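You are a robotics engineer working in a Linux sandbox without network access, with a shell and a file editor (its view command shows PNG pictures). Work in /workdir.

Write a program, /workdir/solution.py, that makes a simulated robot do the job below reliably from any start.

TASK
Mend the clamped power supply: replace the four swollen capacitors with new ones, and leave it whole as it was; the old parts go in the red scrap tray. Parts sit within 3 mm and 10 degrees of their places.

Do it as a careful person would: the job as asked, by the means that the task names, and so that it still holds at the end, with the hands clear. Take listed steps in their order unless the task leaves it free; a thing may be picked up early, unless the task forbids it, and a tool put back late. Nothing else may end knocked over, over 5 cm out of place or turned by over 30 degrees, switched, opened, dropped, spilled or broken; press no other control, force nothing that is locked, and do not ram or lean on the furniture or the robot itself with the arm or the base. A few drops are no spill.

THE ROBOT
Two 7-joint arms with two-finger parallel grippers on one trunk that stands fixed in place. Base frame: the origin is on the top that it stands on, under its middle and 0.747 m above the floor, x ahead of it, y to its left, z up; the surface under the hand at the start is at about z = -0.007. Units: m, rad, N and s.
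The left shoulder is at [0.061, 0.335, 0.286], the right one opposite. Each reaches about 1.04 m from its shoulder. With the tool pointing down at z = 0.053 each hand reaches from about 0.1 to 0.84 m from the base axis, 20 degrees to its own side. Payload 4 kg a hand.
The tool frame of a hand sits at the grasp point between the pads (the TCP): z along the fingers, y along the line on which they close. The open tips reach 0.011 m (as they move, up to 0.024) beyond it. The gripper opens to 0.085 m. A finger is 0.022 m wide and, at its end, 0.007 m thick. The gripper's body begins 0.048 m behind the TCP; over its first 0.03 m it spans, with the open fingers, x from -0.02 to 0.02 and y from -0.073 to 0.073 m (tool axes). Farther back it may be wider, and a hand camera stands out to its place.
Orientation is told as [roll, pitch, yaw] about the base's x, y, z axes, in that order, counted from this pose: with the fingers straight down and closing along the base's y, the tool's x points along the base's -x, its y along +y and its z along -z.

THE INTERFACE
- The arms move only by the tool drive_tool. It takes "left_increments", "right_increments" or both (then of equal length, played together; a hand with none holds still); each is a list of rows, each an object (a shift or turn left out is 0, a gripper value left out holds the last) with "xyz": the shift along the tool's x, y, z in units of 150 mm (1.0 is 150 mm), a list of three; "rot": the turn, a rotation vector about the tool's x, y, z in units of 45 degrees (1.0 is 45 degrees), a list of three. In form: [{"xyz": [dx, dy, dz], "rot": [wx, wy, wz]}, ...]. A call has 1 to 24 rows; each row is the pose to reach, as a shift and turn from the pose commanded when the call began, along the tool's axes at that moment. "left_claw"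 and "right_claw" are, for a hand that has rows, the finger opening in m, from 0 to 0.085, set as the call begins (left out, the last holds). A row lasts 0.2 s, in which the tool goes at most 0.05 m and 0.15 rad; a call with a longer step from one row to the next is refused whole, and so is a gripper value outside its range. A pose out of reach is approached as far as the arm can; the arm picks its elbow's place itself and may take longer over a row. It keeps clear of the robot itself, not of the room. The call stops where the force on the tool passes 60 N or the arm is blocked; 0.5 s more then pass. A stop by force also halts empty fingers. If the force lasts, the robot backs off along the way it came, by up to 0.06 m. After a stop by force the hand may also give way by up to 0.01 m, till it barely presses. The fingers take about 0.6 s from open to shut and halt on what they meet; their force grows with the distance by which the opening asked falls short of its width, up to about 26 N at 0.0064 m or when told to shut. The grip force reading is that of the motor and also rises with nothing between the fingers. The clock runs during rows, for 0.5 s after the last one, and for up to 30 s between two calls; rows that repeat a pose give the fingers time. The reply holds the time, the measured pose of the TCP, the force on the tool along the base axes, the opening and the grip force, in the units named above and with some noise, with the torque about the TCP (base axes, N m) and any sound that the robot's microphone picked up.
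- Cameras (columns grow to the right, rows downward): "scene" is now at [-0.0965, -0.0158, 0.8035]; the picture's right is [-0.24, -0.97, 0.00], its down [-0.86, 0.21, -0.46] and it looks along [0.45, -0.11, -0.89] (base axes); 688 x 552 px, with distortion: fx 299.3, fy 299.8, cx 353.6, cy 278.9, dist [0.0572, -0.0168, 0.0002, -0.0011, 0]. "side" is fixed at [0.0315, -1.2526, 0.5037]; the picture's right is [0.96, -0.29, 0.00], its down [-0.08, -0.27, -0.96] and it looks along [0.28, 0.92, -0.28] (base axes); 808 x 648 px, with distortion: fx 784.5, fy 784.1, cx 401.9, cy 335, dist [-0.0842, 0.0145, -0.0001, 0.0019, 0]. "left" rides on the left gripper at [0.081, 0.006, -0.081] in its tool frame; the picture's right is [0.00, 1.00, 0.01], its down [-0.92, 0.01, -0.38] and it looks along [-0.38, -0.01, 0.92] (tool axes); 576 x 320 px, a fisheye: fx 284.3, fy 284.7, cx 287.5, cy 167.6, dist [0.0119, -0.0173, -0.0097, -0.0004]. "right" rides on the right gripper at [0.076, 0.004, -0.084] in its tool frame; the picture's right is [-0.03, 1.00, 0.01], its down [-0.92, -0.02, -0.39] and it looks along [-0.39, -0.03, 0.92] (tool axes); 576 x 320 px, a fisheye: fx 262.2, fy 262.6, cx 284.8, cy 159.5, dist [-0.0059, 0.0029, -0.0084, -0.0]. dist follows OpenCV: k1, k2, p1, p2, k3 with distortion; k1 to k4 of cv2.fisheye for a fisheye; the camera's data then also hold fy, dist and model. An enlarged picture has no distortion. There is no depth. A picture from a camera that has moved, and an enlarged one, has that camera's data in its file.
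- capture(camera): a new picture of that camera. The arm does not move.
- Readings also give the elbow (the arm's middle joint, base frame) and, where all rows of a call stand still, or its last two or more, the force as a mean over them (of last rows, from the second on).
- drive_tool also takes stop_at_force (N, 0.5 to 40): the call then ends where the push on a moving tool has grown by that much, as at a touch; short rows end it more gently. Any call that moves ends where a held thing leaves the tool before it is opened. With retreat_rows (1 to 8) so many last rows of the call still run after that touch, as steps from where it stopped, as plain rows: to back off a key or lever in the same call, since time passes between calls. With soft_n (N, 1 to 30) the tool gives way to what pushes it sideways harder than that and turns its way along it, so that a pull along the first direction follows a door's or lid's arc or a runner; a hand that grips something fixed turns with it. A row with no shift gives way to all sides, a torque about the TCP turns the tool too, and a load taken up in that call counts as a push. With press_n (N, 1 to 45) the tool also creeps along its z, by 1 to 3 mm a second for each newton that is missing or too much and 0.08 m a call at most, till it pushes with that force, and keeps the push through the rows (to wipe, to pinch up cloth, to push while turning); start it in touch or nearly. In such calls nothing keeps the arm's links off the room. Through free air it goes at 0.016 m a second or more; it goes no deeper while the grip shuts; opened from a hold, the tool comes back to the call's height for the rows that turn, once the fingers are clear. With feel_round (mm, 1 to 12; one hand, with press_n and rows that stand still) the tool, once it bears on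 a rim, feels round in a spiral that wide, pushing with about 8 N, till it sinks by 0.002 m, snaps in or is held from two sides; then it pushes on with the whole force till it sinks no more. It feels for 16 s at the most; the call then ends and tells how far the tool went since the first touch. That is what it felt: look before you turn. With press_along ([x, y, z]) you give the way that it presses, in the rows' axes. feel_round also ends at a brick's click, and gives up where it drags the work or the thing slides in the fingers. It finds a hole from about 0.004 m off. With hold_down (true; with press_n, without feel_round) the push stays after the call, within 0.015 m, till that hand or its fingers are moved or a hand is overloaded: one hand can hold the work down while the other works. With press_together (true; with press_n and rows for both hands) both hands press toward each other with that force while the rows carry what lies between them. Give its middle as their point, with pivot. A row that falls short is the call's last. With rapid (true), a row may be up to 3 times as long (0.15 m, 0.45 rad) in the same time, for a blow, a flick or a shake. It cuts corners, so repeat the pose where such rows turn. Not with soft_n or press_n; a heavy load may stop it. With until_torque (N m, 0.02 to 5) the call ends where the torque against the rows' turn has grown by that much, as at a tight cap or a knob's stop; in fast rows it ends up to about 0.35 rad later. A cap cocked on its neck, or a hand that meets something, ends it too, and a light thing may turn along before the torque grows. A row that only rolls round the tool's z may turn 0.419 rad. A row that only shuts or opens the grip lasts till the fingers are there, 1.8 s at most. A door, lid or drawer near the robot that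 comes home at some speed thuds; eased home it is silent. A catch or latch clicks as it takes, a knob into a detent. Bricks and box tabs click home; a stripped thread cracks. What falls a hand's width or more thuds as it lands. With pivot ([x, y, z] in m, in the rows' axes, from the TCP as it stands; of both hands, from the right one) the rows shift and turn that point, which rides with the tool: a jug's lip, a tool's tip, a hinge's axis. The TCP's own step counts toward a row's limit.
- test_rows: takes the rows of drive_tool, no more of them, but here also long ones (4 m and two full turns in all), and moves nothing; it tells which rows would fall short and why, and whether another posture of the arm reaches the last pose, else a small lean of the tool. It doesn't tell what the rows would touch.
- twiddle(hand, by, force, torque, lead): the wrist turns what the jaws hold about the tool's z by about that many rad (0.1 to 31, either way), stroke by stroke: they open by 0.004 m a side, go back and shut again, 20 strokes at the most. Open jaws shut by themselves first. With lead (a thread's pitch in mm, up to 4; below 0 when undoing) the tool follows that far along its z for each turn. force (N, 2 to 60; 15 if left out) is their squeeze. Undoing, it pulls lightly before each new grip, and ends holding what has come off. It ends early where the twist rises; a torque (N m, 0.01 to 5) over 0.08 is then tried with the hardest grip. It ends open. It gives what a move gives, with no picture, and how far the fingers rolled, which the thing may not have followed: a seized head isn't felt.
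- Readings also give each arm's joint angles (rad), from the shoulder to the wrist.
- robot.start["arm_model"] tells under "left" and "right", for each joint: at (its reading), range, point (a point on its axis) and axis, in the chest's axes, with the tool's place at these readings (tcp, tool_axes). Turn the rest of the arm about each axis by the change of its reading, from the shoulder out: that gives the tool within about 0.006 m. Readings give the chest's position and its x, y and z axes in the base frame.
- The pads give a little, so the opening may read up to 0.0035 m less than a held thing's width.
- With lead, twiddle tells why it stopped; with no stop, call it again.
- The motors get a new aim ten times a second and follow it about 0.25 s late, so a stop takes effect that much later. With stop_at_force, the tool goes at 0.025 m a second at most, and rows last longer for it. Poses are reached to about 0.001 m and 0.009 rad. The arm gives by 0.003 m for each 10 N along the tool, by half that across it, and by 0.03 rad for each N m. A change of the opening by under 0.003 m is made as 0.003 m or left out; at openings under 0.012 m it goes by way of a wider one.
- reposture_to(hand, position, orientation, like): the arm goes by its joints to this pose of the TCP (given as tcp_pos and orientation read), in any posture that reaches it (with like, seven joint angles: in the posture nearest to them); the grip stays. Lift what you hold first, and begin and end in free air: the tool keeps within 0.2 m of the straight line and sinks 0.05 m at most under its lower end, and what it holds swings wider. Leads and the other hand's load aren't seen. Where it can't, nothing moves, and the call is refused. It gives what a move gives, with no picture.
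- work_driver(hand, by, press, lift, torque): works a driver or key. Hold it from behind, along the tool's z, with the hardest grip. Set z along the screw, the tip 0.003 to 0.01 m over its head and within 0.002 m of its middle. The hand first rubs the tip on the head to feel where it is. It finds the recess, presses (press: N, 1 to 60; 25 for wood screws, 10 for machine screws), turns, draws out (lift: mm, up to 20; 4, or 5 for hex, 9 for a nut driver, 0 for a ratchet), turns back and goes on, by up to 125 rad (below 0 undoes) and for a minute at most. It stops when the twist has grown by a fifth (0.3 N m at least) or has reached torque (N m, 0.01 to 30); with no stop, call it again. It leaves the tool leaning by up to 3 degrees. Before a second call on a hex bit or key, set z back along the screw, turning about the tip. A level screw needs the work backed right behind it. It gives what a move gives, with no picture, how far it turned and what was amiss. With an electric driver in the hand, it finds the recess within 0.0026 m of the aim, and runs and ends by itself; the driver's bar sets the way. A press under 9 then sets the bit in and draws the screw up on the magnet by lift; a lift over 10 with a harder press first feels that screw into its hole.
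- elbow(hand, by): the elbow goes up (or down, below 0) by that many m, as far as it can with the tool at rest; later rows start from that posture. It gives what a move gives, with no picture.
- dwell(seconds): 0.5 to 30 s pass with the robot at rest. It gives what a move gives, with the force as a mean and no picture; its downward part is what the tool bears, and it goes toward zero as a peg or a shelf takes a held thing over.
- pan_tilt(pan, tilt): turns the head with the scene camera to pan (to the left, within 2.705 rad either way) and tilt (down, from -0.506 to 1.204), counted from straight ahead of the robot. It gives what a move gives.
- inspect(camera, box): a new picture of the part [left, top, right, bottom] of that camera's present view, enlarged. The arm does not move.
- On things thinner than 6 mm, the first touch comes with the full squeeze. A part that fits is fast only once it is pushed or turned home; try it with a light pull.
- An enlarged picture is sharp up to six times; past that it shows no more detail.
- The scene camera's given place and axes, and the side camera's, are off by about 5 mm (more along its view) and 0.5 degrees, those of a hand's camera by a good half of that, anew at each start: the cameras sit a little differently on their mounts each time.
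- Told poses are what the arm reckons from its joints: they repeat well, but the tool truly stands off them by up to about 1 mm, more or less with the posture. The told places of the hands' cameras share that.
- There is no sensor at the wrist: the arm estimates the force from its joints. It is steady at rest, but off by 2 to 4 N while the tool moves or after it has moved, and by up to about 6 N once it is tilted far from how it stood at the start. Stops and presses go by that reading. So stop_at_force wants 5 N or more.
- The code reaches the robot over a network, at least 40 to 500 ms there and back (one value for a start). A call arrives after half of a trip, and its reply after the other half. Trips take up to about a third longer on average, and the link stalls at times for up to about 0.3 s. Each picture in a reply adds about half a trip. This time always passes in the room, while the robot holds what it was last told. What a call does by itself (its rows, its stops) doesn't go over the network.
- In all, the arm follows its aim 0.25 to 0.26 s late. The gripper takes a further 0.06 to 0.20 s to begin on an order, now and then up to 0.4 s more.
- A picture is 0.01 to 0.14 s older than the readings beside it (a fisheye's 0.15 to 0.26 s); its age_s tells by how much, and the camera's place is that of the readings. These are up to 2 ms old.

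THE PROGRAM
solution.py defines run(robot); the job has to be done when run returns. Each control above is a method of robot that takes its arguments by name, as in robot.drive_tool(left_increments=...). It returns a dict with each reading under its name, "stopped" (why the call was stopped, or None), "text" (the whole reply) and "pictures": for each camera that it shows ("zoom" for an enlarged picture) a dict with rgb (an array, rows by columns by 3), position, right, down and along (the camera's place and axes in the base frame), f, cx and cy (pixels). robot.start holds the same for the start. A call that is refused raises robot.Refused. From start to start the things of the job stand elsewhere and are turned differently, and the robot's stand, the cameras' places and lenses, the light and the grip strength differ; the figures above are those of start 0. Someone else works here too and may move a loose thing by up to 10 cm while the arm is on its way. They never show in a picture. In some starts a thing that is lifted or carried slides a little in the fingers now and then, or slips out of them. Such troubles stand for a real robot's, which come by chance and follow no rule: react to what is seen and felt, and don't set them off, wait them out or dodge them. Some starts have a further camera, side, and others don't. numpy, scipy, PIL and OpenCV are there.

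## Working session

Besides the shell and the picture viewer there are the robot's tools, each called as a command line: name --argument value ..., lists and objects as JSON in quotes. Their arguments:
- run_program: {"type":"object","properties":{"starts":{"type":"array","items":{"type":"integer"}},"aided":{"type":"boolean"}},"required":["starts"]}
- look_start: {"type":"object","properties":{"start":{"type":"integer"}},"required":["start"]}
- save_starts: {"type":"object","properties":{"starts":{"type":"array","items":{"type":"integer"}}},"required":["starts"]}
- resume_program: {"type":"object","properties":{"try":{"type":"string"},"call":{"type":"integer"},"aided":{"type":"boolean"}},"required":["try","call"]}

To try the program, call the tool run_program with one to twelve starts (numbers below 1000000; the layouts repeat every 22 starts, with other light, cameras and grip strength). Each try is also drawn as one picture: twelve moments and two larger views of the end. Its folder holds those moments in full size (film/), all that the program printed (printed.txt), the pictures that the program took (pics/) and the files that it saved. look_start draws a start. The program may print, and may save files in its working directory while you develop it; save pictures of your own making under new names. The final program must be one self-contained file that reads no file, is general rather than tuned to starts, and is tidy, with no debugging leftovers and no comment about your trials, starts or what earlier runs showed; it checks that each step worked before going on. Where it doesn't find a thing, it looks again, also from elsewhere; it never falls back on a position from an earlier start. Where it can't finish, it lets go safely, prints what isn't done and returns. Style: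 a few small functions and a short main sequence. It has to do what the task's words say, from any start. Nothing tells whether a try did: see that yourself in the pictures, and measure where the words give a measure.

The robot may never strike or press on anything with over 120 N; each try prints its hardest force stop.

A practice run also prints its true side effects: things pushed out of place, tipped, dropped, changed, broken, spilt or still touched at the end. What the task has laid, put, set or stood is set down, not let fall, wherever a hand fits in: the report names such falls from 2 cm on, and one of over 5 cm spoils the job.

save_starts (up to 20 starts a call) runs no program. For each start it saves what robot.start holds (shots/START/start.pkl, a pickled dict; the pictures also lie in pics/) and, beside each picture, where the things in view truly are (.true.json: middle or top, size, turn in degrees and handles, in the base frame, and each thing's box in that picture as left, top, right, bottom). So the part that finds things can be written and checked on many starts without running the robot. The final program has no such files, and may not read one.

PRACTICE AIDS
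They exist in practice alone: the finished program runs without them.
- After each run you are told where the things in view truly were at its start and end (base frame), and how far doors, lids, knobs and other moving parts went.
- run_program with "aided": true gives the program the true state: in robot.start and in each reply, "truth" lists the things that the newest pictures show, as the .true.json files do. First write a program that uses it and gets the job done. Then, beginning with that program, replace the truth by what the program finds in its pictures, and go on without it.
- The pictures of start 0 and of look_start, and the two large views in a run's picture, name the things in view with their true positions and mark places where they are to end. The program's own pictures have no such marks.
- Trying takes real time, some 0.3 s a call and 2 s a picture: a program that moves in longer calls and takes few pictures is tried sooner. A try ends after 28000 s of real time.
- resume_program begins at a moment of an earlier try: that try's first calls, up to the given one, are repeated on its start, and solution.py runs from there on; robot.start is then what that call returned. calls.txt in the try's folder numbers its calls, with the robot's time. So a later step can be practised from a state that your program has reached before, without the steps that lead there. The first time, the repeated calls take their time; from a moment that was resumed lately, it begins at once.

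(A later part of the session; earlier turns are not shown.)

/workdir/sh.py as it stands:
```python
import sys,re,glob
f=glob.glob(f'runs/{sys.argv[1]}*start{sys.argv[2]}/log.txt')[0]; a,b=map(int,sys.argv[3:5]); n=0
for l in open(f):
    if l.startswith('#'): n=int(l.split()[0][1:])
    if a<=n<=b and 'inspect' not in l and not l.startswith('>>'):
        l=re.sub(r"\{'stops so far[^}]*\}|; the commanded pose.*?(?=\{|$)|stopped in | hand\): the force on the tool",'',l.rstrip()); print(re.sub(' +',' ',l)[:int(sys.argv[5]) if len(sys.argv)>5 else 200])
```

```bash
cd /workdir && cat src/f_work.py
```

```text
# ---------------------------------------------------------------- handling

# Tool poses in which a can that is held by its top is so aslant that it lies down at the origin.
LAYING = downward((0, 0, 0), [0], 24) @ pose((0.024, 0, 0), 0.7 * Y) @ pose(-0.037 * Z)
TRAY_LOOKOUT = pose((-0.08, 0, -0.11))
ATTEMPTS = 8


def check_hold(arm, across=False):
    """Makes sure that the hand holds its load, and, if asked, that it does so across the can."""
    if not arm.holding or across and abs(arm.opening - 2 * arm.load.size.radius + MM) > 3.5 * MM:
        raise Setback(f"the {arm.name} hand doesn't hold the capacitor")


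def top_grips(can, yaws, depth):
    """Tool poses that take the can along its axis, with the tips so far down from its top."""
    return can.pose @ frame((can.size.length - depth + TIP) * Z, circle(yaws), -Z)


def grasp(arm, can, target, opening, across=True):
    """Closes in along the fingers, feeling for anything in the way, and grips."""
    arm.move(backed(target, 0.028)[0], claw=opening, rest=1)
    arm.move(target, step=4 * MM, stop_at_force=8)
    try:
        if norm(origin(arm.pose - target)) > 3 * MM:
            raise Setback("something is in the fingers' way")
        arm.grip(0)
        arm.load = can.moved(inv(arm.aim))
        check_hold(arm, across)
    except Setback:
        arm.grip(opening)
        arm.move(backed(target, 0.03)[0])
        raise


def draw_out(arm, distance):
    """Draws what the hand holds back along the fingers, twisting it to and fro if it sticks."""
    for _ in range(5):
        start = arm.aim
        if arm.move(backed(start, 0.012)[0], step=3 * MM, rest=1) or not arm.holding:
            break
        for twist in (0.25, -0.25, 0.25, -0.25, 0.25, -0.25, 0):
            here = frame(origin(arm.pose), axis(start, 0), axis(start))
            arm.move(here @ pose(-2 * MM * Z, twist * Z))
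    arm.move(backed(arm.aim, distance - 0.012)[0], step=0.015, rest=1)
    check_hold(arm)


def set_down(arm, ground):
    """Lowers what the hand holds till it touches, lets go and draws the hand back."""
    def height():
        return arm.load.moved(arm.pose).lowest() - ground

    arm.shift(-max(height() - 0.035, 0) * Z)
    for _ in range(3):
        arm.shift(-(height() + 0.012) * Z, step=3 * MM, stop_at_force=6)
        if height() < 8 * MM:
            break
    arm.grip(arm.opening + 12 * MM)
    arm.move(backed(arm.aim, 0.015)[0], step=5 * MM)
    arm.shift(0.06 * Z)


def lay_aside(cell, arm):
    """Lays the capacitor in the hand down on its side on a clear part of the mat."""
    spot = cell.free_spot()
    tools = downward(spot + 0.022 * Z, (0, 0.3, 0.6, 0.8, 1)) @ pose(-arm.load.point(0.5))
    courses = np.stack([pose(0.06 * Z) @ tools, tools], axis=1)
    _, index, _ = cell.choose(courses, arm.opening + 12 * MM, [arm], wanted=4 * MM,
                              bonus=-5 * np.maximum(np.abs(axis(tools @ arm.load.pose)[:, 2]), 0.3))
    cell.travel(arm, courses[index, 0])
    set_down(arm, spot[2])
    return spot + 0.01 * Z


def novelty(cell, tools):
    """Below zero for grips that are like those which were tried before."""
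    marks = np.array([TIP * Z, 0.02 * Y + TIP * Z, -0.02 * Z])
    gaps = [norm(place(tools - tried, marks), axis=-1).mean(axis=-1) for tried in cell.tried_grips]
    return -1.5 * sum(np.exp(-(gap / 0.008) ** 2) for gap in gaps)


def plan_scrapping(cell):
    """The arm that suits all the seats and the tray best, and its way of laying a can down."""
    seats = np.stack([top_grips(seat, around(12), 0) for seat in cell.seated], axis=1)
    tools = pose(origin(cell.bench.tray[0]) + 0.02 * Z) @ LAYING
    plans = [cell.choose(np.stack([tools @ TRAY_LOOKOUT, tools], axis=1), 0.04, [arm],
                         bonus=np.median(cell.comfort(arm, seats))) for arm in cell.arms]
    arm, index, _ = max(plans, key=itemgetter(2))
    return arm, LAYING[index]


def hover_over(cell, seat, arms):
    """Brings a hand over the seated can; gives the arm, and the pose and opening to grip it."""
    opening = 2 * seat.size.radius + 13 * MM
    courses = backed(top_grips(seat, around(24), 17 * MM), 0.06, 0)
    arm, index, _ = cell.choose(courses, opening, arms, seat, 4 * MM, novelty(cell, courses[:, 1]))
    cell.travel(arm, courses[index, 0])
    cell.tried_grips.append(courses[index, 1])
    return arm, courses[index, 1], opening


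def pull_out(cell, seat, arms):
    """Pulls the capacitor straight out of its seat."""
    arm, target, opening = hover_over(cell, seat, arms)
    grasp(arm, seat, target, opening)
    try:
        draw_out(arm, 0.06)
    finally:
        if arm.holding or "pop" in arm.sounds:
            cell.seated.remove(seat)


def look_at_tray(cell, arm):
    """Brings the hand up to the tray, wherever that stands now, and gives a view of it."""
    for _ in range(4):
        rim, half = cell.bench.tray
        cell.travel(arm, pose(origin(rim) + 0.02 * Z) @ cell.laying @ TRAY_LOOKOUT)
        arm.move(arm.aim)
        view = arm.look(origin(rim), 0.16)
        seen, _, contrast = fit_rectangle([view], rim, half, TRAY_COLOUR, (0.02, 0.02, 0, 0.15, 0),
                                          (20 * MM, 7 * MM, 2 * MM))
        found = contrast > 0.25
        cell.bench.tray = seen if found else find_tray(cell.head_views(1), cell.bench)[0], half
        if found and norm(origin(seen - rim)) < 0.025:
            return view
    raise Setback("the scrap tray is not to be found")


def look_in_tray(cell, arm):
    """Spots just over the tray's floor, the free room round each, and the area that is taken."""
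    view = look_at_tray(cell, arm)
    rim, half = cell.bench.tray
    floor = place(rim, floor_grid((TRAY_FLOOR + 10 - TRAY_HEIGHT) * MM * Z, half[0], MM))
    inside = distance_to([(rim, np.append(half, 1))], floor) < -7 * MM
    layers = view.sample(floor, MM)
    usual = np.percentile(layers[inside], 60, axis=0)
    bare = (layers[..., RED] > 0.65 * usual[RED]) & ((layers - usual) @ (1, 0, 1.5) > -0.45)
    free = inside & (closed(bare | ~inside, 7) > 0)
    room = cv2.distanceTransform(np.uint8(free), cv2.DIST_L2, 5) * MM
    return floor[free][::7], room[free][::7], np.sum(inside & ~free) * MM ** 2


def tray_has_more(cell, arm, size):
    """Whether the tray holds a capacitor more than it did."""
    *_, area = look_in_tray(cell, arm)
    more = area > cell.scrap_area + 2 * size.radius ** 2
    cell.scrap_area = area if more else cell.scrap_area
    return more


def scrap(cell, arm, size):
    """Lays the old capacitor in the hand down on a free part of the tray's floor."""
    spots, room, _ = look_in_tray(cell, arm)
    tools = pose(spots) @ cell.laying
    _, index, _ = cell.choose(tools[:, None], arm.opening + 12 * MM, [arm], wanted=5 * MM,
                              bonus=200 * np.minimum(room, 0.03))
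    check_hold(arm)
    arm.move(pose(0.05 * Z) @ tools[index])
    check_hold(arm)
    set_down(arm, spots[index, 2] - 0.01)
    if not tray_has_more(cell, arm, size):
        raise Setback("the old capacitor is not in the tray")


@dataclass
class Pick:
    """A way to take a loose capacitor up."""
    merit: float
    kind: str
    arm: Arm
    can: Capacitor
    target: np.ndarray
    opening: float


def side_grips(can, heights, inset=0.0, pitches=(0,)):
    """Tool poses that grip the can across, with a point of the pads on its axis at these heights.

    That point lies just behind the tips, and off their middle by the inset toward the can's top.
    """
    height, roll, pitch, flip = combinations(heights, around(24), pitches, (0, np.pi))
    level = frame(origin(can.pose), Z + 0.01 * X, axis(can.pose))
    on_axis = level @ pose(vectors(0, 0, height), vectors(0, 0, roll)) @ frame(0, Z, -X)
    to_tool = vectors(-inset * np.cos(pitch), 0, 0.6 * can.size.radius - TIP)
    return on_axis @ pose(turn=vectors(0, pitch, 0)) @ pose(to_tool, vectors(0, 0, flip))


def end_grips(can):
    """Tool poses that grip the can between its top and the tips of its pins."""
    across = side_grips(can, [(can.size.length - can.size.pin_length) / 2])
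    offset, yaw = combinations(np.linspace(-6, 6, 5) * MM, np.pi / 2 + np.array([-0.15, 0, 0.15]))
    return np.vstack(across[:, None] @ pose(vectors(0, offset, 0), vectors(0, 0, yaw)))


def plan_pick(cell, can, fitters, pickers):
    """The best way for one of the picking arms to take the can up.

    Taken by the "top" it can be fitted at once, by the "foot" it can be passed on to one of the
    fitting hands; otherwise it has to be laid "aside" and taken anew.
    """
    length, width = can.size.length, 2 * can.size.radius
    givers = [cell.other(arm) for arm in fitters]
    anywhere = side_grips(can, np.linspace(-0.1, 1.1, 5) * length, 0, np.linspace(-1.2, 1.2, 7))
    kinds = [("top", 0.3, fitters, top_grips(can, around(24), TOP_DEPTH), width),
             ("foot", 0.4, givers, side_grips(can, [5 * MM], 6 * MM, (0, 0.2, 0.4)), width),
             ("aside", -1.0, pickers, anywhere, width),
             ("aside", -1.7, pickers, end_grips(can), length + can.size.pin_length)]
    picks = []
    for (kind, worth, arms, tools, span), play in product(kinds, (9 * MM, 5 * MM)):
        tools, arms = tools[lean_of(tools) < 0.75], [arm for arm in arms if arm in pickers]
        if len(tools) and arms:
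            off_middle = norm(place(tools, 0.017 * Z)[:, 0] - can.point(0.5), axis=1)
            bonus = worth + 200 * (play - 9 * MM) - 25 * off_middle + novelty(cell, tools)
            arm, index, merit = cell.choose(backed(tools, 0.07, 0.03, 0.012, 0), span + play,
                                            arms, can, 4 * MM, bonus)
            picks.append(Pick(merit, kind, arm, can, tools[index], span + play))
    return max(picks, key=attrgetter("merit"))


def find_new_parts(cell, size):
    """The loose new capacitors of this size; the hands search where the head sees none."""
    def listed_with(points):
        for point in points:
            if not any(can.is_at(point) for can in cell.loose):
                examine(cell, point, [cell.bench.size(name) for name in SIZES])
        return [can for can in cell.loose if can.size == size and not can.old]

    spotted = spot_new_parts(cell.head_views(2), cell.bench, cell.seated)
    cell.loose = [can for can in cell.loose if any(map(can.is_at, spotted))]
    if cans := listed_with(spotted):
        return cans
    cell.loose.clear()
    for views in cell.sweep():
        if cans := listed_with(spot_new_parts(views, cell.bench, cell.seated)):
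            return cans
    raise Setback(f"no new {size.name} capacitor is to be found")


def examine(cell, point, sizes, old=False):
    """Looks closely for a loose capacitor at the point, and lists it if there is one."""
    try:
        views = cell.close_views(point)
    except Setback:
        return None
    can = find_capacitor(views, point, sizes, old)
    if not can or any(seat.is_at(can.point(0.5), 0.01) for seat in cell.seated):
        return None
    cell.loose = [known for known in cell.loose if not known.is_at(can.point(0.5), 0.012)] + [can]
    return can


def pick_up(cell, pick, seat):
    """Brings the hand over the can, looks whether it still lies there, and lifts it."""
    arm = pick.arm
    cell.travel(arm, backed(pick.target, 0.07)[0])
    arm.grip(0.06)
    cell.loose.remove(pick.can)
    offset = drift(arm.look(pick.can.point(0.5), 0.04), pick.can)
    if offset is None:
        raise Setback("the capacitor no longer lies where it did")
    can = pick.can.moved(pose(offset))
    cell.tried_grips.append(pick.target)
    if pick.kind == "top" and not can.old:
        take_by_top(arm, can, seat)
    else:
        grasp(arm, can, pose(offset) @ pick.target, pick.opening, across=pick.kind != "aside")
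    draw_out(arm, 0.09)
    cell.tried_grips.pop()


def pick_up_stray(cell, arm, seat):
    """Finds the seat's old capacitor, which has got out of the hand, and picks it up."""
    for point in spot_old_parts(cell.first_views, cell.head_views(2), cell.bench):
        if can := examine(cell, point, [seat.size], old=True):
            return pick_up(cell, plan_pick(cell, can, cell.arms, [arm]), seat)
    raise Setback("the old capacitor that got away is not to be found")


def pick_up_new(cell, seat):
    """Gets a new capacitor for the seat into a hand, by its top; gives that arm."""
    uprights = backed(top_grips(seat, around(12), TOP_DEPTH), 0, 0.06)
    fitters = [arm for arm in cell.arms if np.median(cell.comfort(arm, uprights)) > -0.8]
    cans = find_new_parts(cell, seat.size)
    for _ in range(4):
        picks = [plan_pick(cell, can, fitters or cell.arms, cell.arms) for can in cans]
        pick = max(picks, key=attrgetter("merit"))
        pick_up(cell, pick, seat)
        if pick.kind != "aside":
            return pick.arm if pick.kind == "top" else hand_over(cell, pick.arm, seat)
        cans = [examine(cell, lay_aside(cell, pick.arm), [seat.size])]
        if not cans[0]:
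            raise Setback("the new capacitor is not where it was laid")
    raise Setback("the new capacitor can't be taken by its foot")


def clear_takes(giver):
    """Grips on the top of the giver's can, in its tool's frame, that keep the two hands apart."""
    takes = top_grips(giver.load, around(12), TOP_DEPTH)
    mine, theirs = hand_spheres(giver.opening), hand_spheres(giver.opening + 0.016)
    mine, theirs = mine[mine[:, 3] > 9 * MM], theirs[theirs[:, 3] > 9 * MM]
    middles = place(takes[:, None] @ pose(turn=np.outer((-0.4, 0, 0.4), Z)), theirs[:, :3])
    gaps = norm(middles[..., None, :] - mine[:, :3], axis=-1) - mine[:, 3] - theirs[:, 3:]
    gaps = gaps.min(axis=(1, 2, 3))
    return takes[gaps >= min(gaps.max(), 0.012)]


def plan_meeting(cell, giver):
    """Poses of the two tools in which the free hand has the can's top between its fingers."""
    taker, held, apart = cell.other(giver), giver.load, lean_of(giver.load.pose)
    x, y, z, heading, share = combinations((0.32, 0.38, 0.44), (-0.05, 0.03, 0.11, 0.19),
                                           (0.07, 0.11, 0.17), (-0.4, 0, 0.4), (0.35, 0.5, 0.65))
    across = circle(heading + np.sign(taker.shoulder[1]) * np.pi / 2)
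    can_axes, fingers = (np.sin(tilt)[:, None] * across + np.cos(tilt)[:, None] * Z
                         for tilt in (apart * (1 - share), np.pi - apart * share))
    tops = frame(vectors(x, y, z + origin(cell.bench.mat)[2]), fingers + 0.05 * X, can_axes)
    gives = tops[:, None] @ inv(frame(held.point(1), Z + 0.05 * X, axis(held.pose)))
    takes = gives @ clear_takes(giver)
    merit = -4 * z[:, None] - 0.1 * giver.turn_to(gives)
    for arm, courses in ((giver, backed(gives, 0.07, 0)), (taker, backed(takes, 0.06, 0))):
        room = clearance(cell.obstacles(), courses, 0.045)
        merit = merit + 3 * shortfall(room, 0.03) + cell.comfort(arm, courses, 0.4)
    meeting, grip = np.unravel_index(merit.argmax(), merit.shape)
    return gives[meeting, 0], takes[meeting, grip]


def look_at_top(arm, can):
    """The new can ahead of the hand as views from two sides show it, with its stripe."""
    start, views = arm.aim, []
    for side in (0.025, -0.025):
        arm.move(start @ pose((-0.02, side, 0)), rest=2, claw=0.06)
        views.append(arm.look(can.point(0.7), 0.035))
    seen, score = fit_top(views, can, 3 * MM, 0.03)
    seen, clearness = find_stripe(views, seen)
    if score < 0.45 or clearness < 0.1:
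        raise Setback("the capacitor's top and stripe are not to be seen")
    return seen


def take_by_top(arm, can, seat):
    """Grips the can ahead by its top, so that the wrist can turn its stripe to the seat's mark."""
    seen, opening = look_at_top(arm, can), 2 * can.size.radius + 14 * MM
    facing = axis(arm.aim, 0) @ seen.pose[:3, :3]
    turns = np.array([0, 0.2, -0.2, 0.4, -0.4])
    yaws = np.arctan2(facing[1], facing[0]) + turns
    wrist_room = arm.limits[1, 6] - np.abs(arm.joints_for(top_grips(seat, yaws, TOP_DEPTH))[:, 6])
    target = top_grips(seen, yaws[np.minimum(wrist_room, 0.3).argmax()], TOP_DEPTH)
    arm.move(backed(target, 0.04)[0], claw=opening)
    grasp(arm, seen, target, opening)


def hand_over(cell, giver, seat):
    """Passes the can to the other hand; gives that arm."""
    taker = cell.other(giver)
    give, take = plan_meeting(cell, giver)
    cell.travel(giver, give)
    check_hold(giver, across=True)
    taker.grip(0.06)
    cell.travel(taker, backed(take, 0.06)[0], alone=False)
    take_by_top(taker, giver.load.moved(giver.pose), seat)
    giver.grip(giver.opening + 12 * MM)
    giver.move(backed(give, 0.07)[0])
    return taker


def measure_load(arm):
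    """Finds, with the hand's camera, how the can now sits in the fingers."""
    check_hold(arm, across=True)
    can = arm.load.moved(arm.pose)
    can, score = fit_top([arm.look(can.point(0.5), 0.03)], can, 2.5 * MM, 0.1)
    if score < 0.6:
        raise Setback("the capacitor sits askew in the fingers")
    arm.load = can.moved(inv(arm.pose))


def measure_seat(cell, arm, seat):
    """Brings the can over the seat and gives the seat's pose as the hand's camera shows it."""
    hover, views = pose(0.06 * Z) @ seat.pose @ inv(arm.load.pose), []
    cell.travel(arm, hover)
    for side in (0.03, -0.03):
        arm.move(hover @ pose((-0.005, side, 0)), rest=2)
        views.append(arm.look(origin(seat.pose), 0.03))
    seen, contrast = fit_seat(views, seat)
    if contrast < 0.2:
        raise Setback("the empty seat is not to be seen")
    return seen


def set_on_holes(arm, seat):
    """Lowers the can, stripe to the mark, till its pins touch; gives the tool's pose for home."""
    for height in (0.035, 0.012):
        arm.move(pose(height * Z) @ seat.pose @ inv(arm.load.pose), step=0.012, rest=2)
        measure_load(arm)
    home = seat.pose @ inv(arm.load.pose)
    arm.move(pose(9 * MM * Z) @ home, step=3 * MM, rest=1)
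    arm.shift(origin(home - arm.pose) * [1, 1, 0], rest=1)
    arm.shift(-0.011 * Z, step=MM, stop_at_force=6)
    return home


def press_home(arm, seat):
    """Gets the can's pins into the seat's holes, presses till it snaps in, and lets go."""
    def press(force, **options):
        if "snap" not in arm.sounds:
            down = (-arm.aim[2, :3]).tolist()
            arm.move(arm.aim, rest=6, press_n=force, press_along=down, **options)

    def in_holes():
        return origin(arm.pose - home)[2] < 0.7 * seat.size.pin_length

    for _ in range(4):
        home = set_on_holes(arm, seat)
        press(10)
        if not in_holes():
            press(15, feel_round=2.5)
        for force in (16, 22, 30):
            if in_holes():
                press(force)
        if "snap" in arm.sounds:
            arm.grip(arm.opening + 12 * MM)
            arm.move(backed(arm.aim, 0.06)[0], step=0.012)
            return
        draw_out(arm, 0.02)
    raise Setback("the capacitor doesn't snap into its seat")


# ---------------------------------------------------------------- the job

def remove_old(cell, name):
    """Takes the swollen capacitor, from its seat or from where it has got to, into the tray."""
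    seat = cell.seats[name]
    if not cell.scrapper:
        cell.scrapper, cell.laying = plan_scrapping(cell)
    if seat in cell.seated:
        pull_out(cell, seat, [cell.scrapper])
    elif tray_has_more(cell, cell.scrapper, seat.size):
        return
    else:
        pick_up_stray(cell, cell.scrapper, seat)
    scrap(cell, cell.scrapper, seat.size)


def fit_new(cell, name):
    """Fits a new capacitor, and looks that it stands in the seat with its stripe to the mark."""
    seat, arms = cell.seats[name], cell.arms
    if seat not in cell.seated:
        arm = pick_up_new(cell, seat)
        seat.pose, arms = measure_seat(cell, arm, seat), [arm]
        press_home(arm, seat)
        cell.seated.append(seat)
    can = look_at_top(hover_over(cell, seat, arms)[0], seat)
    turn = rotation_vector(inv(seat.pose) @ can.pose)[2]
    if norm((can.point(1) - seat.point(1))[:2]) > 3 * MM or abs(turn) > np.radians(10):
        pull_out(cell, seat, arms)
        raise Setback("the new capacitor doesn't sit as it should")


def let_go(cell):
    """Draws the hands back from the work, lays down on the mat what they hold, and parks them."""
    for arm in sorted(cell.arms, key=attrgetter("holding")):
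        with suppress(Setback, cell.robot.Refused):
            if not arm.parked:
                arm.move(backed(arm.aim, 0.04)[0])
            if arm.holding:
                lay_aside(cell, arm)
            cell.park(arm)


def persist(cell, step):
    """Tries a step again and again, from cleared hands; the last setback is passed on."""
    for _ in range(ATTEMPTS - 1):
        with suppress(Setback, cell.robot.Refused):
            return step(cell)
        let_go(cell)
    return step(cell)


def run(robot):
    cell = Cell(robot)
    to_do = {"find the power supply and the tray": survey}
    to_do.update({f"scrap the swollen {name}": partial(remove_old, name=name) for name in SEATS})
    to_do.update({f"fit a new {name}": partial(fit_new, name=name) for name in SEATS})
    try:
        for task in list(to_do):
            persist(cell, to_do[task])
            del to_do[task]
    except (Setback, robot.Refused) as setback:
        print(f"Not done ({setback}): {'; '.join(to_do)}.")
    finally:
        let_go(cell)
```

```bash
cd /workdir && cat src/a_base.py src/c_bench.py
```

```text
"""Replaces the four swollen capacitors of the clamped power supply.

The head camera maps the bench; the hand cameras measure each part from close by.  The old
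capacitors are pulled and set down in the tray.  One hand picks each new one up by its pin end and
passes it to the other, which finds its stripe, turns that to the white mark and presses it home.
Poses are 4 x 4 matrices in the base frame, and most functions take whole stacks of them.
"""
from contextlib import suppress
from copy import copy
from dataclasses import dataclass, replace
from functools import partial
from itertools import cycle, product
from operator import attrgetter, itemgetter

import cv2
import numpy as np
from numpy.linalg import inv, norm
from scipy.spatial.transform import Rotation

MM = 0.001
X, Y, Z = np.eye(3)
RANDOM = np.random.default_rng(0)


class Setback(Exception):
    """A step did not work; the message says which."""


# ---------------------------------------------------------------- geometry

def pose(shift=(0, 0, 0), turn=(0, 0, 0)):
    """The pose with this origin and this rotation vector."""
    shift, turn = np.broadcast_arrays(np.asarray(shift, float), np.asarray(turn, float))
    result = np.tile(np.eye(4), shift.shape[:-1] + (1, 1))
    rotation = Rotation.from_rotvec(turn.reshape(-1, 3).copy())
    result[..., :3, :3] = rotation.as_matrix().reshape(shift.shape + (3,))
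    result[..., :3, 3] = shift
    return result


def frame(origin, x, z):
    """The pose with this origin and z axis whose x axis is nearest to x."""
    z = unit(z)
    y = unit(np.cross(z, x))
    result = pose(origin + 0 * y)
    result[..., :3, 0], result[..., :3, 1], result[..., :3, 2] = np.cross(y, z), y, z
    return result


def place(poses, points):
    """Points given in the frames of the poses, told in the outer frame."""
    return points @ np.swapaxes(poses[..., :3, :3], -1, -2) + poses[..., None, :3, 3]


def origin(poses):
    return poses[..., :3, 3]


def axis(poses, index=2):
    return poses[..., :3, index]


def unit(vectors):
    return vectors / (norm(vectors, axis=-1, keepdims=True) + 1e-12)


def vectors(x, y, z):
    return np.stack(np.broadcast_arrays(x, y, z), axis=-1).astype(float)


def circle(angles, radius=1.0, z=0.0):
    return vectors(radius * np.cos(angles), radius * np.sin(angles), z)


def around(count):
    return np.linspace(-np.pi, np.pi, count, endpoint=False)


def combinations(*values):
    """One flat array for each list of values; together they run through all combinations."""
    return [grid.ravel() for grid in np.meshgrid(*values, indexing="ij")]


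def rotation_vector(poses):
    return Rotation.from_matrix(poses[..., :3, :3]).as_rotvec()


def search(score, spread, start=None, rounds=14, count=240):
    """The parameters near start with the highest score (cross-entropy method), and that score."""
    spread = np.asarray(spread, float)
    mean = np.zeros(len(spread)) if start is None else np.asarray(start, float)
    scatter = np.eye(len(spread))
    for _ in range(rounds):
        steps = RANDOM.multivariate_normal(0 * mean, scatter, count)
        best = steps[np.argsort(-score(mean + steps * spread))[:count // 8]]
        mean = mean + best.mean(axis=0) * spread
        scatter = 0.2 * scatter + 0.8 * best.T @ best / len(best)
    return mean, float(score(mean[None])[0])


# ---------------------------------------------------------------- pictures

LIGHT, BLUE, RED = range(3)


class View:
    """An enlarged picture as layers of lightness, blueness and redness, with its camera."""

    def __init__(self, picture, correction=np.eye(4)):
        camera = correction @ frame(picture["position"], picture["right"], picture["along"])
        self.eye, self.axes = origin(camera), camera[:3, :3]
        self.focal, self.centre = picture["f"], np.array([picture["cx"], picture["cy"]])
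        red, green, blue = cv2.split(np.log(picture["rgb"].astype(np.float32) + 12))
        self.layers = cv2.merge([(red + green + blue) / 3, blue - (red + green) / 2, red - green])
        self.blurred = {}

    def showing(self, layer):
        """The same view with all its layers replaced by this one."""
        view = copy(self)
        view.layers, view.blurred = cv2.merge([np.float32(layer)] * 3), {}
        return view

    def pixels(self, points):
        local = (points - self.eye) @ self.axes
        return local[..., :2] / np.maximum(local[..., 2:], MM) * self.focal + self.centre

    def shows(self, points):
        pixels = self.pixels(points)
        return np.all((pixels >= 0) & (pixels < self.layers.shape[1::-1]), axis=-1)

    def sample(self, points, blur):
        """The layers where the points appear, smoothed over about that length on the thing."""
        distance = norm(points.reshape(-1, 3).mean(axis=0) - self.eye)
        level = round(2 * np.log2(max(blur * self.focal / distance, 0.5)))
        if level not in self.blurred:
            self.blurred[level] = cv2.GaussianBlur(self.layers, (0, 0), 2 ** (level / 2))
        pixels = self.pixels(points).astype(np.float32).reshape(-1, points.shape[-2], 2)
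        values = cv2.remap(self.blurred[level], pixels, None, cv2.INTER_LINEAR,
                           borderMode=cv2.BORDER_REPLICATE)
        return values.reshape(points.shape)


def zoom_box(camera, direction, half_angle):
    """The box of a camera's picture round a direction that is given in the camera's axes."""
    sideways = norm(direction[:2]) + 1e-9
    fisheye = camera.get("model") == "fisheye"
    radius = np.arctan2(sideways, direction[2]) if fisheye else sideways / direction[2]
    middle = direction[:2] / sideways * radius * camera["f"] + [camera["cx"], camera["cy"]]
    size = np.array(camera["rgb"].shape[1::-1])
    half = np.minimum(half_angle * camera["f"], size / 2)
    middle = np.clip(middle, half, size - half)
    return [int(value) for value in (*(middle - half), *(middle + half))]


# ---------------------------------------------------------------- the things on the bench
# Nominal sizes in mm, to be multiplied by the measured scale; blocks are (x0, x1, y0, y1, top).

MAT_SIZE, MAT_THICKNESS = (750, 550), 12
TABLE = (-2000, 2000, -2000, 2000, -MAT_THICKNESS)
RACK = (289, 351, -232, 25, 12)
WALLS = [(-2000, 2000, 295, 900, 2000), (-1200, -600, -2000, 2000, 2000)]
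LEAFLET_FOOT, LEAFLET_LEAN, LEAFLET = (50, 65, 0), np.radians(30), (-222, 222, 0, 110, 318)
BOARD_SIZE, BOARD_HEIGHT, BOARD_EDGE = (191.7, 196.8), 26, 1.5
CHASSIS = (-112, 112, -105, 105, 2)
COMPONENTS = [(-8, 30, 36, 68, 22), (-3, 23, -16, 7, 20), (47, 80, 52, 73, 21),
              (-3, 26, -69, -52, 21), (-80, -56, -79, -55, 12), (-46, -22, -79, -55, 12)]
SMALL_COMPONENTS = [(-17, -7, 76, 86, 14), (29, 39, 22, 32, 14), (31, 41, -85, -75, 14),
                    (-68, -50, 79, 87, 13), (52, 82, -90, -82, 11)]
CLAMPS = [(x - 10, x + 10, y - 8, y + 8, 10) for x in (-100, 100) for y in (-82, 82)]
SEATS = {"C2": (-45, 46, "large"), "C1": (-45, -12, "large"),
         "C4": (62, 0, "small"), "C3": (62, -52, "small")}      # in the leaflet's order
SIZES = {"large": (12.5, 32, 9, 6, 10, 17.5), "small": (9, 28, 6.5, 6, 7.5, 14)}
MARK = np.radians(55)                           # half the angle of the white sector in a seat
TRAY_HEIGHT, TRAY_FLOOR = 36, 4
ROBOT_FEET = [(-60, 65, -45, 45, 130), (-160, 10, -35, 35, 900),
              (5, 115, 275, 385, 350), (5, 115, -385, -275, 350)]

# Weights of a view's layers that set each thing off from what surrounds it.
BOARD_COLOUR, MAT_COLOUR, TRAY_COLOUR = (0, -2, 0), (0, 2, -1), (0, -0.5, 1)
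WOOD_COLOUR, BROWN = (1, -1, 0), (0, -1, 1)


@dataclass(frozen=True)
class Size:
    """The measures of one kind of capacitor and of the ring that is printed round its seat."""
    name: str
    radius: float
    length: float
    disc: float
    pin_length: float
    pin_pitch: float
    ring: float


@dataclass(eq=False)
class Capacitor:
    """Its pose lies in the can's bottom, with z toward the top and x toward the stripe."""
    pose: np.ndarray
    size: Size
    old: bool = False

    def point(self, share):
        return origin(self.pose) + share * self.size.length * axis(self.pose)

    def box(self, margin=0.0):
        half = np.array([0.9 * self.size.radius, 0.9 * self.size.radius, self.size.length / 2])
        return self.pose @ pose(half * Z), half + margin

    def lowest(self):
        """The height of its lowest point."""
        overhang = self.size.radius * norm(axis(self.pose)[:2])
        pins = self.point(-self.size.pin_length / self.size.length)
        return min(pins[2], self.point(0)[2] - overhang, self.point(1)[2] - overhang)

    def moved(self, by):
        return replace(self, pose=by @ self.pose)

    def is_at(self, point, within=0.016):
        return norm((self.point(0.5) - point)[:2]) < within


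def blocks(base, scale, listed, depth=40):
    """Boxes (middle pose, half sizes) for blocks that are listed in the frame base."""
    corners = np.array([[(x0, y0, -depth), (x1, y1, top)] for x0, x1, y0, y1, top in listed])
    return [(base @ pose((high + low) / 2), (high - low) / 2) for low, high in corners * scale * MM]


def distance_to(boxes, points):
    nearest = np.full(points.shape[:-1], np.inf)
    for middle, half in boxes:
        excess = np.abs((points - origin(middle)) @ middle[:3, :3]) - half
        nearest = np.minimum(nearest, norm(np.maximum(excess, 0), axis=-1)
                             + np.minimum(excess.max(axis=-1), 0))
    return nearest


def in_line(boxes, eye, points):
    """Whether the line of sight through each point meets one of the boxes."""
    met = np.zeros(points.shape[:-1], bool)
    for middle, half in boxes:
        start, ways = place(inv(middle), eye), (points - eye) @ middle[:3, :3] + 1e-9
        spans = np.array([(-half - start) / ways, (half - start) / ways])
        met |= spans.max(axis=0).min(axis=-1) > np.maximum(spans.min(axis=0).max(axis=-1), 0)
    return met


@dataclass
class Bench:
    """Where the top of the blue mat and of the circuit board lie, and what stands on them."""
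    mat: np.ndarray
    board: np.ndarray
    scale: float
    tray: tuple = None

    def size(self, name):
        return Size(name, *np.multiply(SIZES[name], self.scale * MM))

    def seats(self):
        """The capacitors, by name, as they stand when they are home."""
        return {name: Capacitor(self.board @ frame(vectors(x, y, 0) * self.scale * MM, -Y, Z),
                                self.size(kind)) for name, (x, y, kind) in SEATS.items()}

    def walls(self):
        return blocks(self.mat, self.scale, WALLS)

    def leaflet(self):
        foot = self.mat @ pose(np.multiply(LEAFLET_FOOT, self.scale * MM), -LEAFLET_LEAN * X)
        return blocks(foot, self.scale, [LEAFLET], 0)

    def tray_walls(self):
        if self.tray is None:
            return []
        x, y = self.tray[1] / MM
        return blocks(self.tray[0], 1, [(-x, 8 - x, -y, y, 0), (x - 8, x, -y, y, 0),
                                        (-x, x, -y, 8 - y, 0), (-x, x, y - 8, y, 0),
                                        (-x, x, -y, y, TRAY_FLOOR - TRAY_HEIGHT)])

    def supply(self):
        return blocks(self.board, self.scale, [CHASSIS])

    def slab(self):
        x, y = np.divide(MAT_SIZE, 2)
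        return blocks(self.mat, self.scale, [(-x, x, -y, y, 0)], 500)

    def rack(self):
        return blocks(self.mat, self.scale, [RACK])

    def resting_places(self):
        """A grid of the places where the middle of a loose capacitor may be."""
        grid = floor_grid((0.42, 0, origin(self.mat)[2] + 0.01), 0.68, 2 * MM)
        grid[distance_to(self.slab(), grid) > 0.011] -= MAT_THICKNESS * MM * Z
        grid[distance_to(self.supply(), grid) < 0] += BOARD_HEIGHT * MM * Z
        return grid

    def ground(self):
        return self.slab() + blocks(self.mat, self.scale, [TABLE], 500)

    def fixtures(self):
        return (blocks(self.board, self.scale, [CHASSIS] + COMPONENTS + SMALL_COMPONENTS + CLAMPS)
                + self.rack() + self.leaflet() + self.tray_walls() + self.walls()
                + blocks(pose(), 1, ROBOT_FEET))


# ---------------------------------------------------------------- finding the large things

def floor_grid(middle, half, step):
    ticks = np.arange(-half, half, step)
    return vectors(ticks[None, :], ticks[:, None], 0) + middle


def closed(mask, width):
    """The mask with all gaps filled that are less than so many cells wide."""
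    return cv2.morphologyEx(np.float32(mask), cv2.MORPH_CLOSE, np.ones([int(width) | 1] * 2))


def blobs(mask, grid, thickness):
    """The grid points of each patch of the mask that is so many cells thick, largest first."""
    kernel = cv2.getStructuringElement(cv2.MORPH_ELLIPSE, (thickness, thickness))
    count, labels = cv2.connectedComponents(
        cv2.morphologyEx(mask.astype(np.uint8), cv2.MORPH_OPEN, kernel))
    return sorted((grid[labels == label] for label in range(1, count)), key=len, reverse=True)


def enclose(patches, name):
    """Pose and half sides (the longer first) of the rectangle round the largest patch."""
    if not patches:
        raise Setback(f"the {name} is not to be seen")
    (x, y), sides, angle = cv2.minAreaRect((patches[0][:, :2] / MM).astype(np.float32))
    turn = np.radians(angle + (90 if sides[0] < sides[1] else 0))
    return pose((x * MM, y * MM, patches[0][0, 2]), turn * Z), np.sort(sides)[::-1] * MM / 2


def edge_contrast(view, inside, outside, blur, colour=None):
    """How much more of the colour (weights of the layers) lies inside; without one, any step."""
    step = view.sample(inside, blur) - view.sample(outside, blur)
    return np.tanh(3 * norm(step, axis=-1) if colour is None else step @ np.float32(colour))


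def fit_rectangle(views, start, half, colour, spread, widths):
    """Fits a rectangle, from coarse edge widths to fine.

    The spread is that of x, y, z, turn and scale.  Gives the pose, the scale and the contrast.
    """
    along = np.linspace(-0.75, 0.75, 25)
    outward = np.repeat([X, -X, Y, -Y], len(along), axis=0)
    edge = (outward + np.cross(Z, outward) * np.tile(along, 4)[:, None]) * [*half, 0]

    def contrast(trials):
        poses = start @ pose(trials[:, :3], trials[:, 3:4] * Z)
        inside, outside = (place(poses, edge * (1 + trials[:, 4, None, None]) + way * outward)
                           for way in (-width, width))
        return np.mean([edge_contrast(view, inside, outside, width * 0.7, colour)
                        for view in views], axis=(0, 2))

    best = None
    for width in widths:
        best, score = search(contrast, np.multiply(spread, (width / widths[0]) ** 0.7), best)
    return start @ pose(best[:3], best[3] * Z), 1 + best[4], score


def spot_board(view):
    """The rough pose and scale of the circuit board in a view of the whole bench."""
    grid = floor_grid((0.45, 0, 0.03), 0.45, 3 * MM)
    layers = view.sample(grid, 3 * MM)
    warmth = np.clip(-layers[..., BLUE] - layers[..., RED] / 2, -0.2, 0.6) * view.shows(grid)
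    middle = grid.reshape(-1, 3)[cv2.blur(warmth, (55, 55)).argmax()]
    half = np.multiply(BOARD_SIZE, MM / 2)
    fits = [fit_rectangle([view], pose(middle, turn * Z), half, -Y, (0.015, 0.015, 0, 0.15, 0.03),
                          (10 * MM, 3 * MM)) for turn in around(4) / 4]
    board, scale, contrast = max(fits, key=itemgetter(2))
    if contrast < 0.2:
        raise Setback("the power supply is not to be seen")
    tops = np.array([((x0 + x1) / 2 + side * (x1 - x0), (y0 + y1) / 2, top - 3)
                     for x0, x1, y0, y1, top in COMPONENTS for side in (-0.3, 0.3)])
    turned = board @ pose(turn=around(4)[:, None] * Z)
    covered = view.sample(place(turned, tops * scale * MM), 3 * MM)[..., BLUE].mean(axis=-1)
    return turned[covered.argmax()], scale


def find_mat(view, board, scale):
    """The pose of the blue mat, which lies turned much as the board does."""
    grid = floor_grid(origin(board) - BOARD_HEIGHT * scale * MM * Z, 0.7, 4 * MM)
    layers = view.sample(grid, 3 * MM)
    blueness, seen = layers[..., BLUE] - layers[..., RED] / 2, view.shows(grid)
    mask = seen & (blueness > np.percentile(blueness[seen], (40, 96)).mean())
    rough, _ = enclose(blobs(mask, grid, 3), "blue mat")
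    rough = frame(origin(rough), axis(rough, 0) * np.sign(axis(rough, 0) @ axis(board, 0)), Z)
    return fit_rectangle([view], rough, np.multiply(MAT_SIZE, scale * MM / 2), MAT_COLOUR,
                         (0.02, 0.02, 0, 0.04, 0), (20 * MM, 7 * MM, 2.5 * MM))[0]


def find_tray(views, bench):
    """The pose and the half sides of the red tray's rim."""
    grid = floor_grid(origin(bench.mat) + TRAY_HEIGHT * MM * Z, 0.5, 2 * MM)
    others = bench.leaflet() + bench.rack() + bench.supply()
    red = distance_to(bench.slab(), grid) < 0.12
    for view in views:
        red &= view.shows(grid) & ~in_line(others, view.eye, grid)
        red &= view.sample(np.array([grid, grid - 0.02 * Z]), MM)[..., RED].min(axis=0) > 0.3
    patches = blobs(closed(red, 5), grid, 3)
    return enclose([patch for patch in patches if len(patch) > 800], "scrap tray")


def spot_new_parts(views, bench, seated):
    """Rough places of things that are bluer than the mat, the largest first."""
    grid = bench.resting_places()
    on_mat = distance_to(bench.slab(), grid) < 0.011
    ignored = bench.leaflet() + [can.box(5 * MM) for can in seated]
    excess = np.full(grid.shape[:2], -1.0)
    for view in views:
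        seen = view.shows(grid) & ~in_line(ignored, view.eye, grid)
        blueness = view.sample(grid, MM)[..., BLUE]
        ground = np.percentile(blueness[seen & on_mat if (seen & on_mat).any() else on_mat], 75)
        excess = np.maximum(excess, np.where(seen, blueness - ground, -1))
    warm = [(middle, half - (0.012, 0.012, -1)) for middle, half in bench.rack() + bench.supply()]
    excess += 0.25 * (distance_to(warm, grid) < 0)
    patches = blobs(closed(excess > 0.16, 5), grid, 2)
    return [patch.mean(axis=0) for patch in patches if 12 < len(patch) < 1500]


def spot_old_parts(before, after, bench):
    """Rough places outside the tray where something small and dark has come to lie."""
    grid, (rim, half) = bench.resting_places(), bench.tray
    ignored = bench.leaflet() + [(rim, np.append(half, MM))]
    darkened = np.zeros(grid.shape[:2], bool)
    for earlier, later in zip(before, after):
        then, now = (view.sample(grid, 1.5 * MM)[..., LIGHT] for view in (earlier, later))
        darker = np.minimum(*(cv2.blur(layer, (35, 35)) - layer for layer in (now, now - then)))
        darkened |= (darker > 0.15) & later.shows(grid) & ~in_line(ignored, later.eye, grid)
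    return [patch.mean(axis=0) for patch in blobs(closed(darkened, 5), grid, 3) if len(patch) > 15]
```

```bash
cd /workdir && python sh.py 025 45 252 270 230; echo; python sh.py 025 50 196 212 230; echo; python sh.py 025 56 286 306 230
```

```text
<< fit_top (<large [466.5 3.3 35.7] z[ -1 1 100] x[ 7 100 0]>, 1.188)
<< find_stripe (<large [466.5 3.3 35.7] z[ -1 1 100] x[ 7 100 0]>, 0.5641672)
#253 576 repos r [ 421.6 -330. 800.9] [ -4 60 175] F [-1.5 0.6 2.2] w 60.7 q3 0.0
<< spot_new_parts ([173. 2.9 11.9], [ 173.9 -157.3 11.7])
<< plan_pick (-1.673, aside, right, [184.1 0.3 39.4] z[ 14 0 -99] x[99 0 14], 0.026)
<< plan_pick (-2.122, aside, left, [ 175.7 -150. 38.5] z[ 59 11 -80] x[-68 -47 -56], 0.026)
#259 588 repos r [173.6 0. 108.5] [ 0 8 -180] F [ 1.8 -0.4 0.7] w 60.7 q3 0.01
#260 589 drive r [173.9 0.3 108.7] [ 0 8 180] F [ 1.8 -0.3 0.7] w 60.7 q3 0.01 {'right_claw': 0.06}
<< drift [-0.6 1. 0. ]
#262 592 drive r [179.3 1.1 67.5] [ 0 8 -180] F [-1.5 0.1 1.1] w 26.9 q3 0.04 {'right_claw': 0.0264}
#263 594 drive r [183.8 1.7 39.3] [ 0 8 -180] F [-1.5 -0.9 1. ] w 26.9 q3 0.07 {'stop_at_force': 8}
#264 596 drive r [183.8 1.9 39.6] [ 0 8 -180] F [-1.3 -0.7 0.9] w 17.3 q3 0.07 {'right_claw': 0.0}
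#265 598 drive r [181.2 1.5 51.4] [ 0 8 -180] F [ 0.1 0. -0.9] w 17.3 q3 0.06
#266 600 drive r [172.1 1.7 119. ] [ 0 8 -180] F [-1. -0.7 -0.7] w 0.0 q3 0.01 row 6 (right hand): the held thing left the tool
SETBACK the right hand doesn't hold the capacitor
#267 601 drive r [166.4 1.8 159. ] [ 0 8 -180] F [-3. 0.4 -0.4] w 0.0 q3 -0.01
#268 606 repos r [ 421.5 -330.3 801.2] [-27 55 149] F [-0.3 -0.1 0.6] w 0.0 q3 0.01 {'heard': 'thud, thud'}

<< spot_new_parts ([181.1 -66.4 4. ], [366.4 111.7 3.9], [299.3 108.5 4.5])
<< plan_pick (-1.919, aside, left, [170.9 -71.6 23.7] z[ -1 -1 -100] x[97 25 -1], 0.044)
#200 382 repos l [171.5 -70.3 93.2] [ 1 -1 -166] F [ 2. 0.4 -0.8] w 60.4 q3 -0.01
#201 383 drive l [171.9 -70.5 93.6] [ 1 -1 -165] F [ 2. 0.4 -0.8] w 60.4 q3 -0.01 {'left_claw': 0.06}
<< drift [-0.5 0.3 0. ]
#203 384 drive l [170.8 -70.8 51.9] [ 1 -1 -165] F [3. 0.2 2.6] w 44.5 q3 -0.01 {'left_claw': 0.0443}
#204 386 drive l [170.3 -71.2 23.2] [ 1 -1 -165] F [-2.3 1.6 1.4] w 44.5 q3 -0.01 {'stop_at_force': 8}
#205 388 drive l [170.3 -71.2 23.4] [ 1 -1 -165] F [-2.3 2. 1.9] w 36.9 q3 -0.01 {'left_claw': 0.0}
#206 389 drive l [170.2 -70.9 35.5] [ 1 -1 -165] F [-0.2 -1. 1.3] w 36.9 q3 -0.01
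#207 391 drive l [171. -70.1 113.6] [ 1 -1 -165] F [-0.3 2.3 0.8] w 36.9 q3 -0.0
#208 393 repos l [216.9 -91.2 116.2] [ 1 0 -161] F [ 0.9 -0.7 1.2] w 0.0 q3 0.03 stopped (left hand): the held thing left the tool{'heard': 'thud'}
SETBACK the left arm was stopped on its way (stopped (left hand): the held thing left the tool
#209 394 drive l [215. -90.3 156.7] [ 1 0 -161] F [ 0.2 0.3 -0.4] w 0.0 q3 0.03
#210 398 repos l [421.5 329.8 801.2] [ 27 55 -149] F [-2. 0.6 -0.3] w 0.0 q3 0.01 {'heard': 'thud, thud'}

#287 564 drive r [314.3 -62.1 127.2] [ 0 0 103] F [-1.9 1.1 0.4] w 60.4 q3 0.04 {'right_claw': 0.06}
<< fit_top (<large [294.2 -87.6 31. ] z[ -1 0 100] x[-100 4 -1]>, 1.247)
<< find_stripe (<large [294.2 -87.6 31. ] z[ -1 0 100] x[-100 4 -1]>, 0.77163535)
#289 571 repos r [ 421.6 -329.7 801. ] [-27 56 148] F [ 0.8 4.4 -1.5] w 60.4 q3 0.0
<< spot_new_parts ([ 177.7 -352.4 16.1], [ 236.6 -384.8 4.1])
<< plan_pick (-7.186, aside, right, [ 164.5 -358.8 30.2] z[-36 21 -91] x[ 93 18 -33], 0.026)
<< plan_pick (-6.279, foot, right, [ 221.2 -394.7 20.8] z[ -1 0 -100] x[75 66 -1], 0.026)
REFUSED reposture_to it found no way there; nothing moved
#295 577 repos r [ 513.3 -416.5 392.2] [ 13 27 -165] F [-0.9 2.6 -0.3] w 60.4 q3 0.07
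REFUSED reposture_to it found no way there; nothing moved
#296 579 repos r [ 401. -430.1 202.7] [ 10 10 -152] F [ 0.9 2. -0.4] w 60.4 q3 0.11
REFUSED reposture_to it found no way there; nothing moved
SETBACK the right arm can't get there (it found no way there; nothing moved)
#297 580 drive r [ 391.5 -427. 241. ] [ 10 10 -152] F [-0.5 1.9 -1.6] w 60.4 q3 0.1
#298 584 repos r [ 421.3 -329.4 801.2] [ 27 56 -149] F [-2. 3.3 0.5] w 60.4 q3 0.01
<< spot_new_parts ([ 177.9 -352.3 16.1], [ 236.6 -384.8 4.1])
<< plan_pick (-7.186, aside, right, [ 164.5 -358.8 30.2] z[-36 21 -91] x[ 93 18 -33], 0.026)
<< plan_pick (-6.279, foot, right, [ 221.2 -394.7 20.8] z[ -1 0 -100] x[75 66 -1], 0.026)
REFUSED reposture_to it found no way there; nothing moved
#304 591 repos r [ 513.4 -416.5 392.5] [ 20 22 -147] F [1.2 1.7 0.6] w 60.4 q3 0.14
REFUSED reposture_to it found no way there; nothing moved
#305 593 repos r [ 401.1 -430.1 202.9] [ 12 9 -144] F [-1.2 3.7 0.7] w 60.4 q3 0.17
REFUSED reposture_to it found no way there; nothing moved
SETBACK the right arm can't get there (it found no way there; nothing moved)
#306 594 drive r [ 392. -427.5 242.3] [ 12 9 -144] F [-1.2 2.6 -0.4] w 60.4 q3 0.16
```

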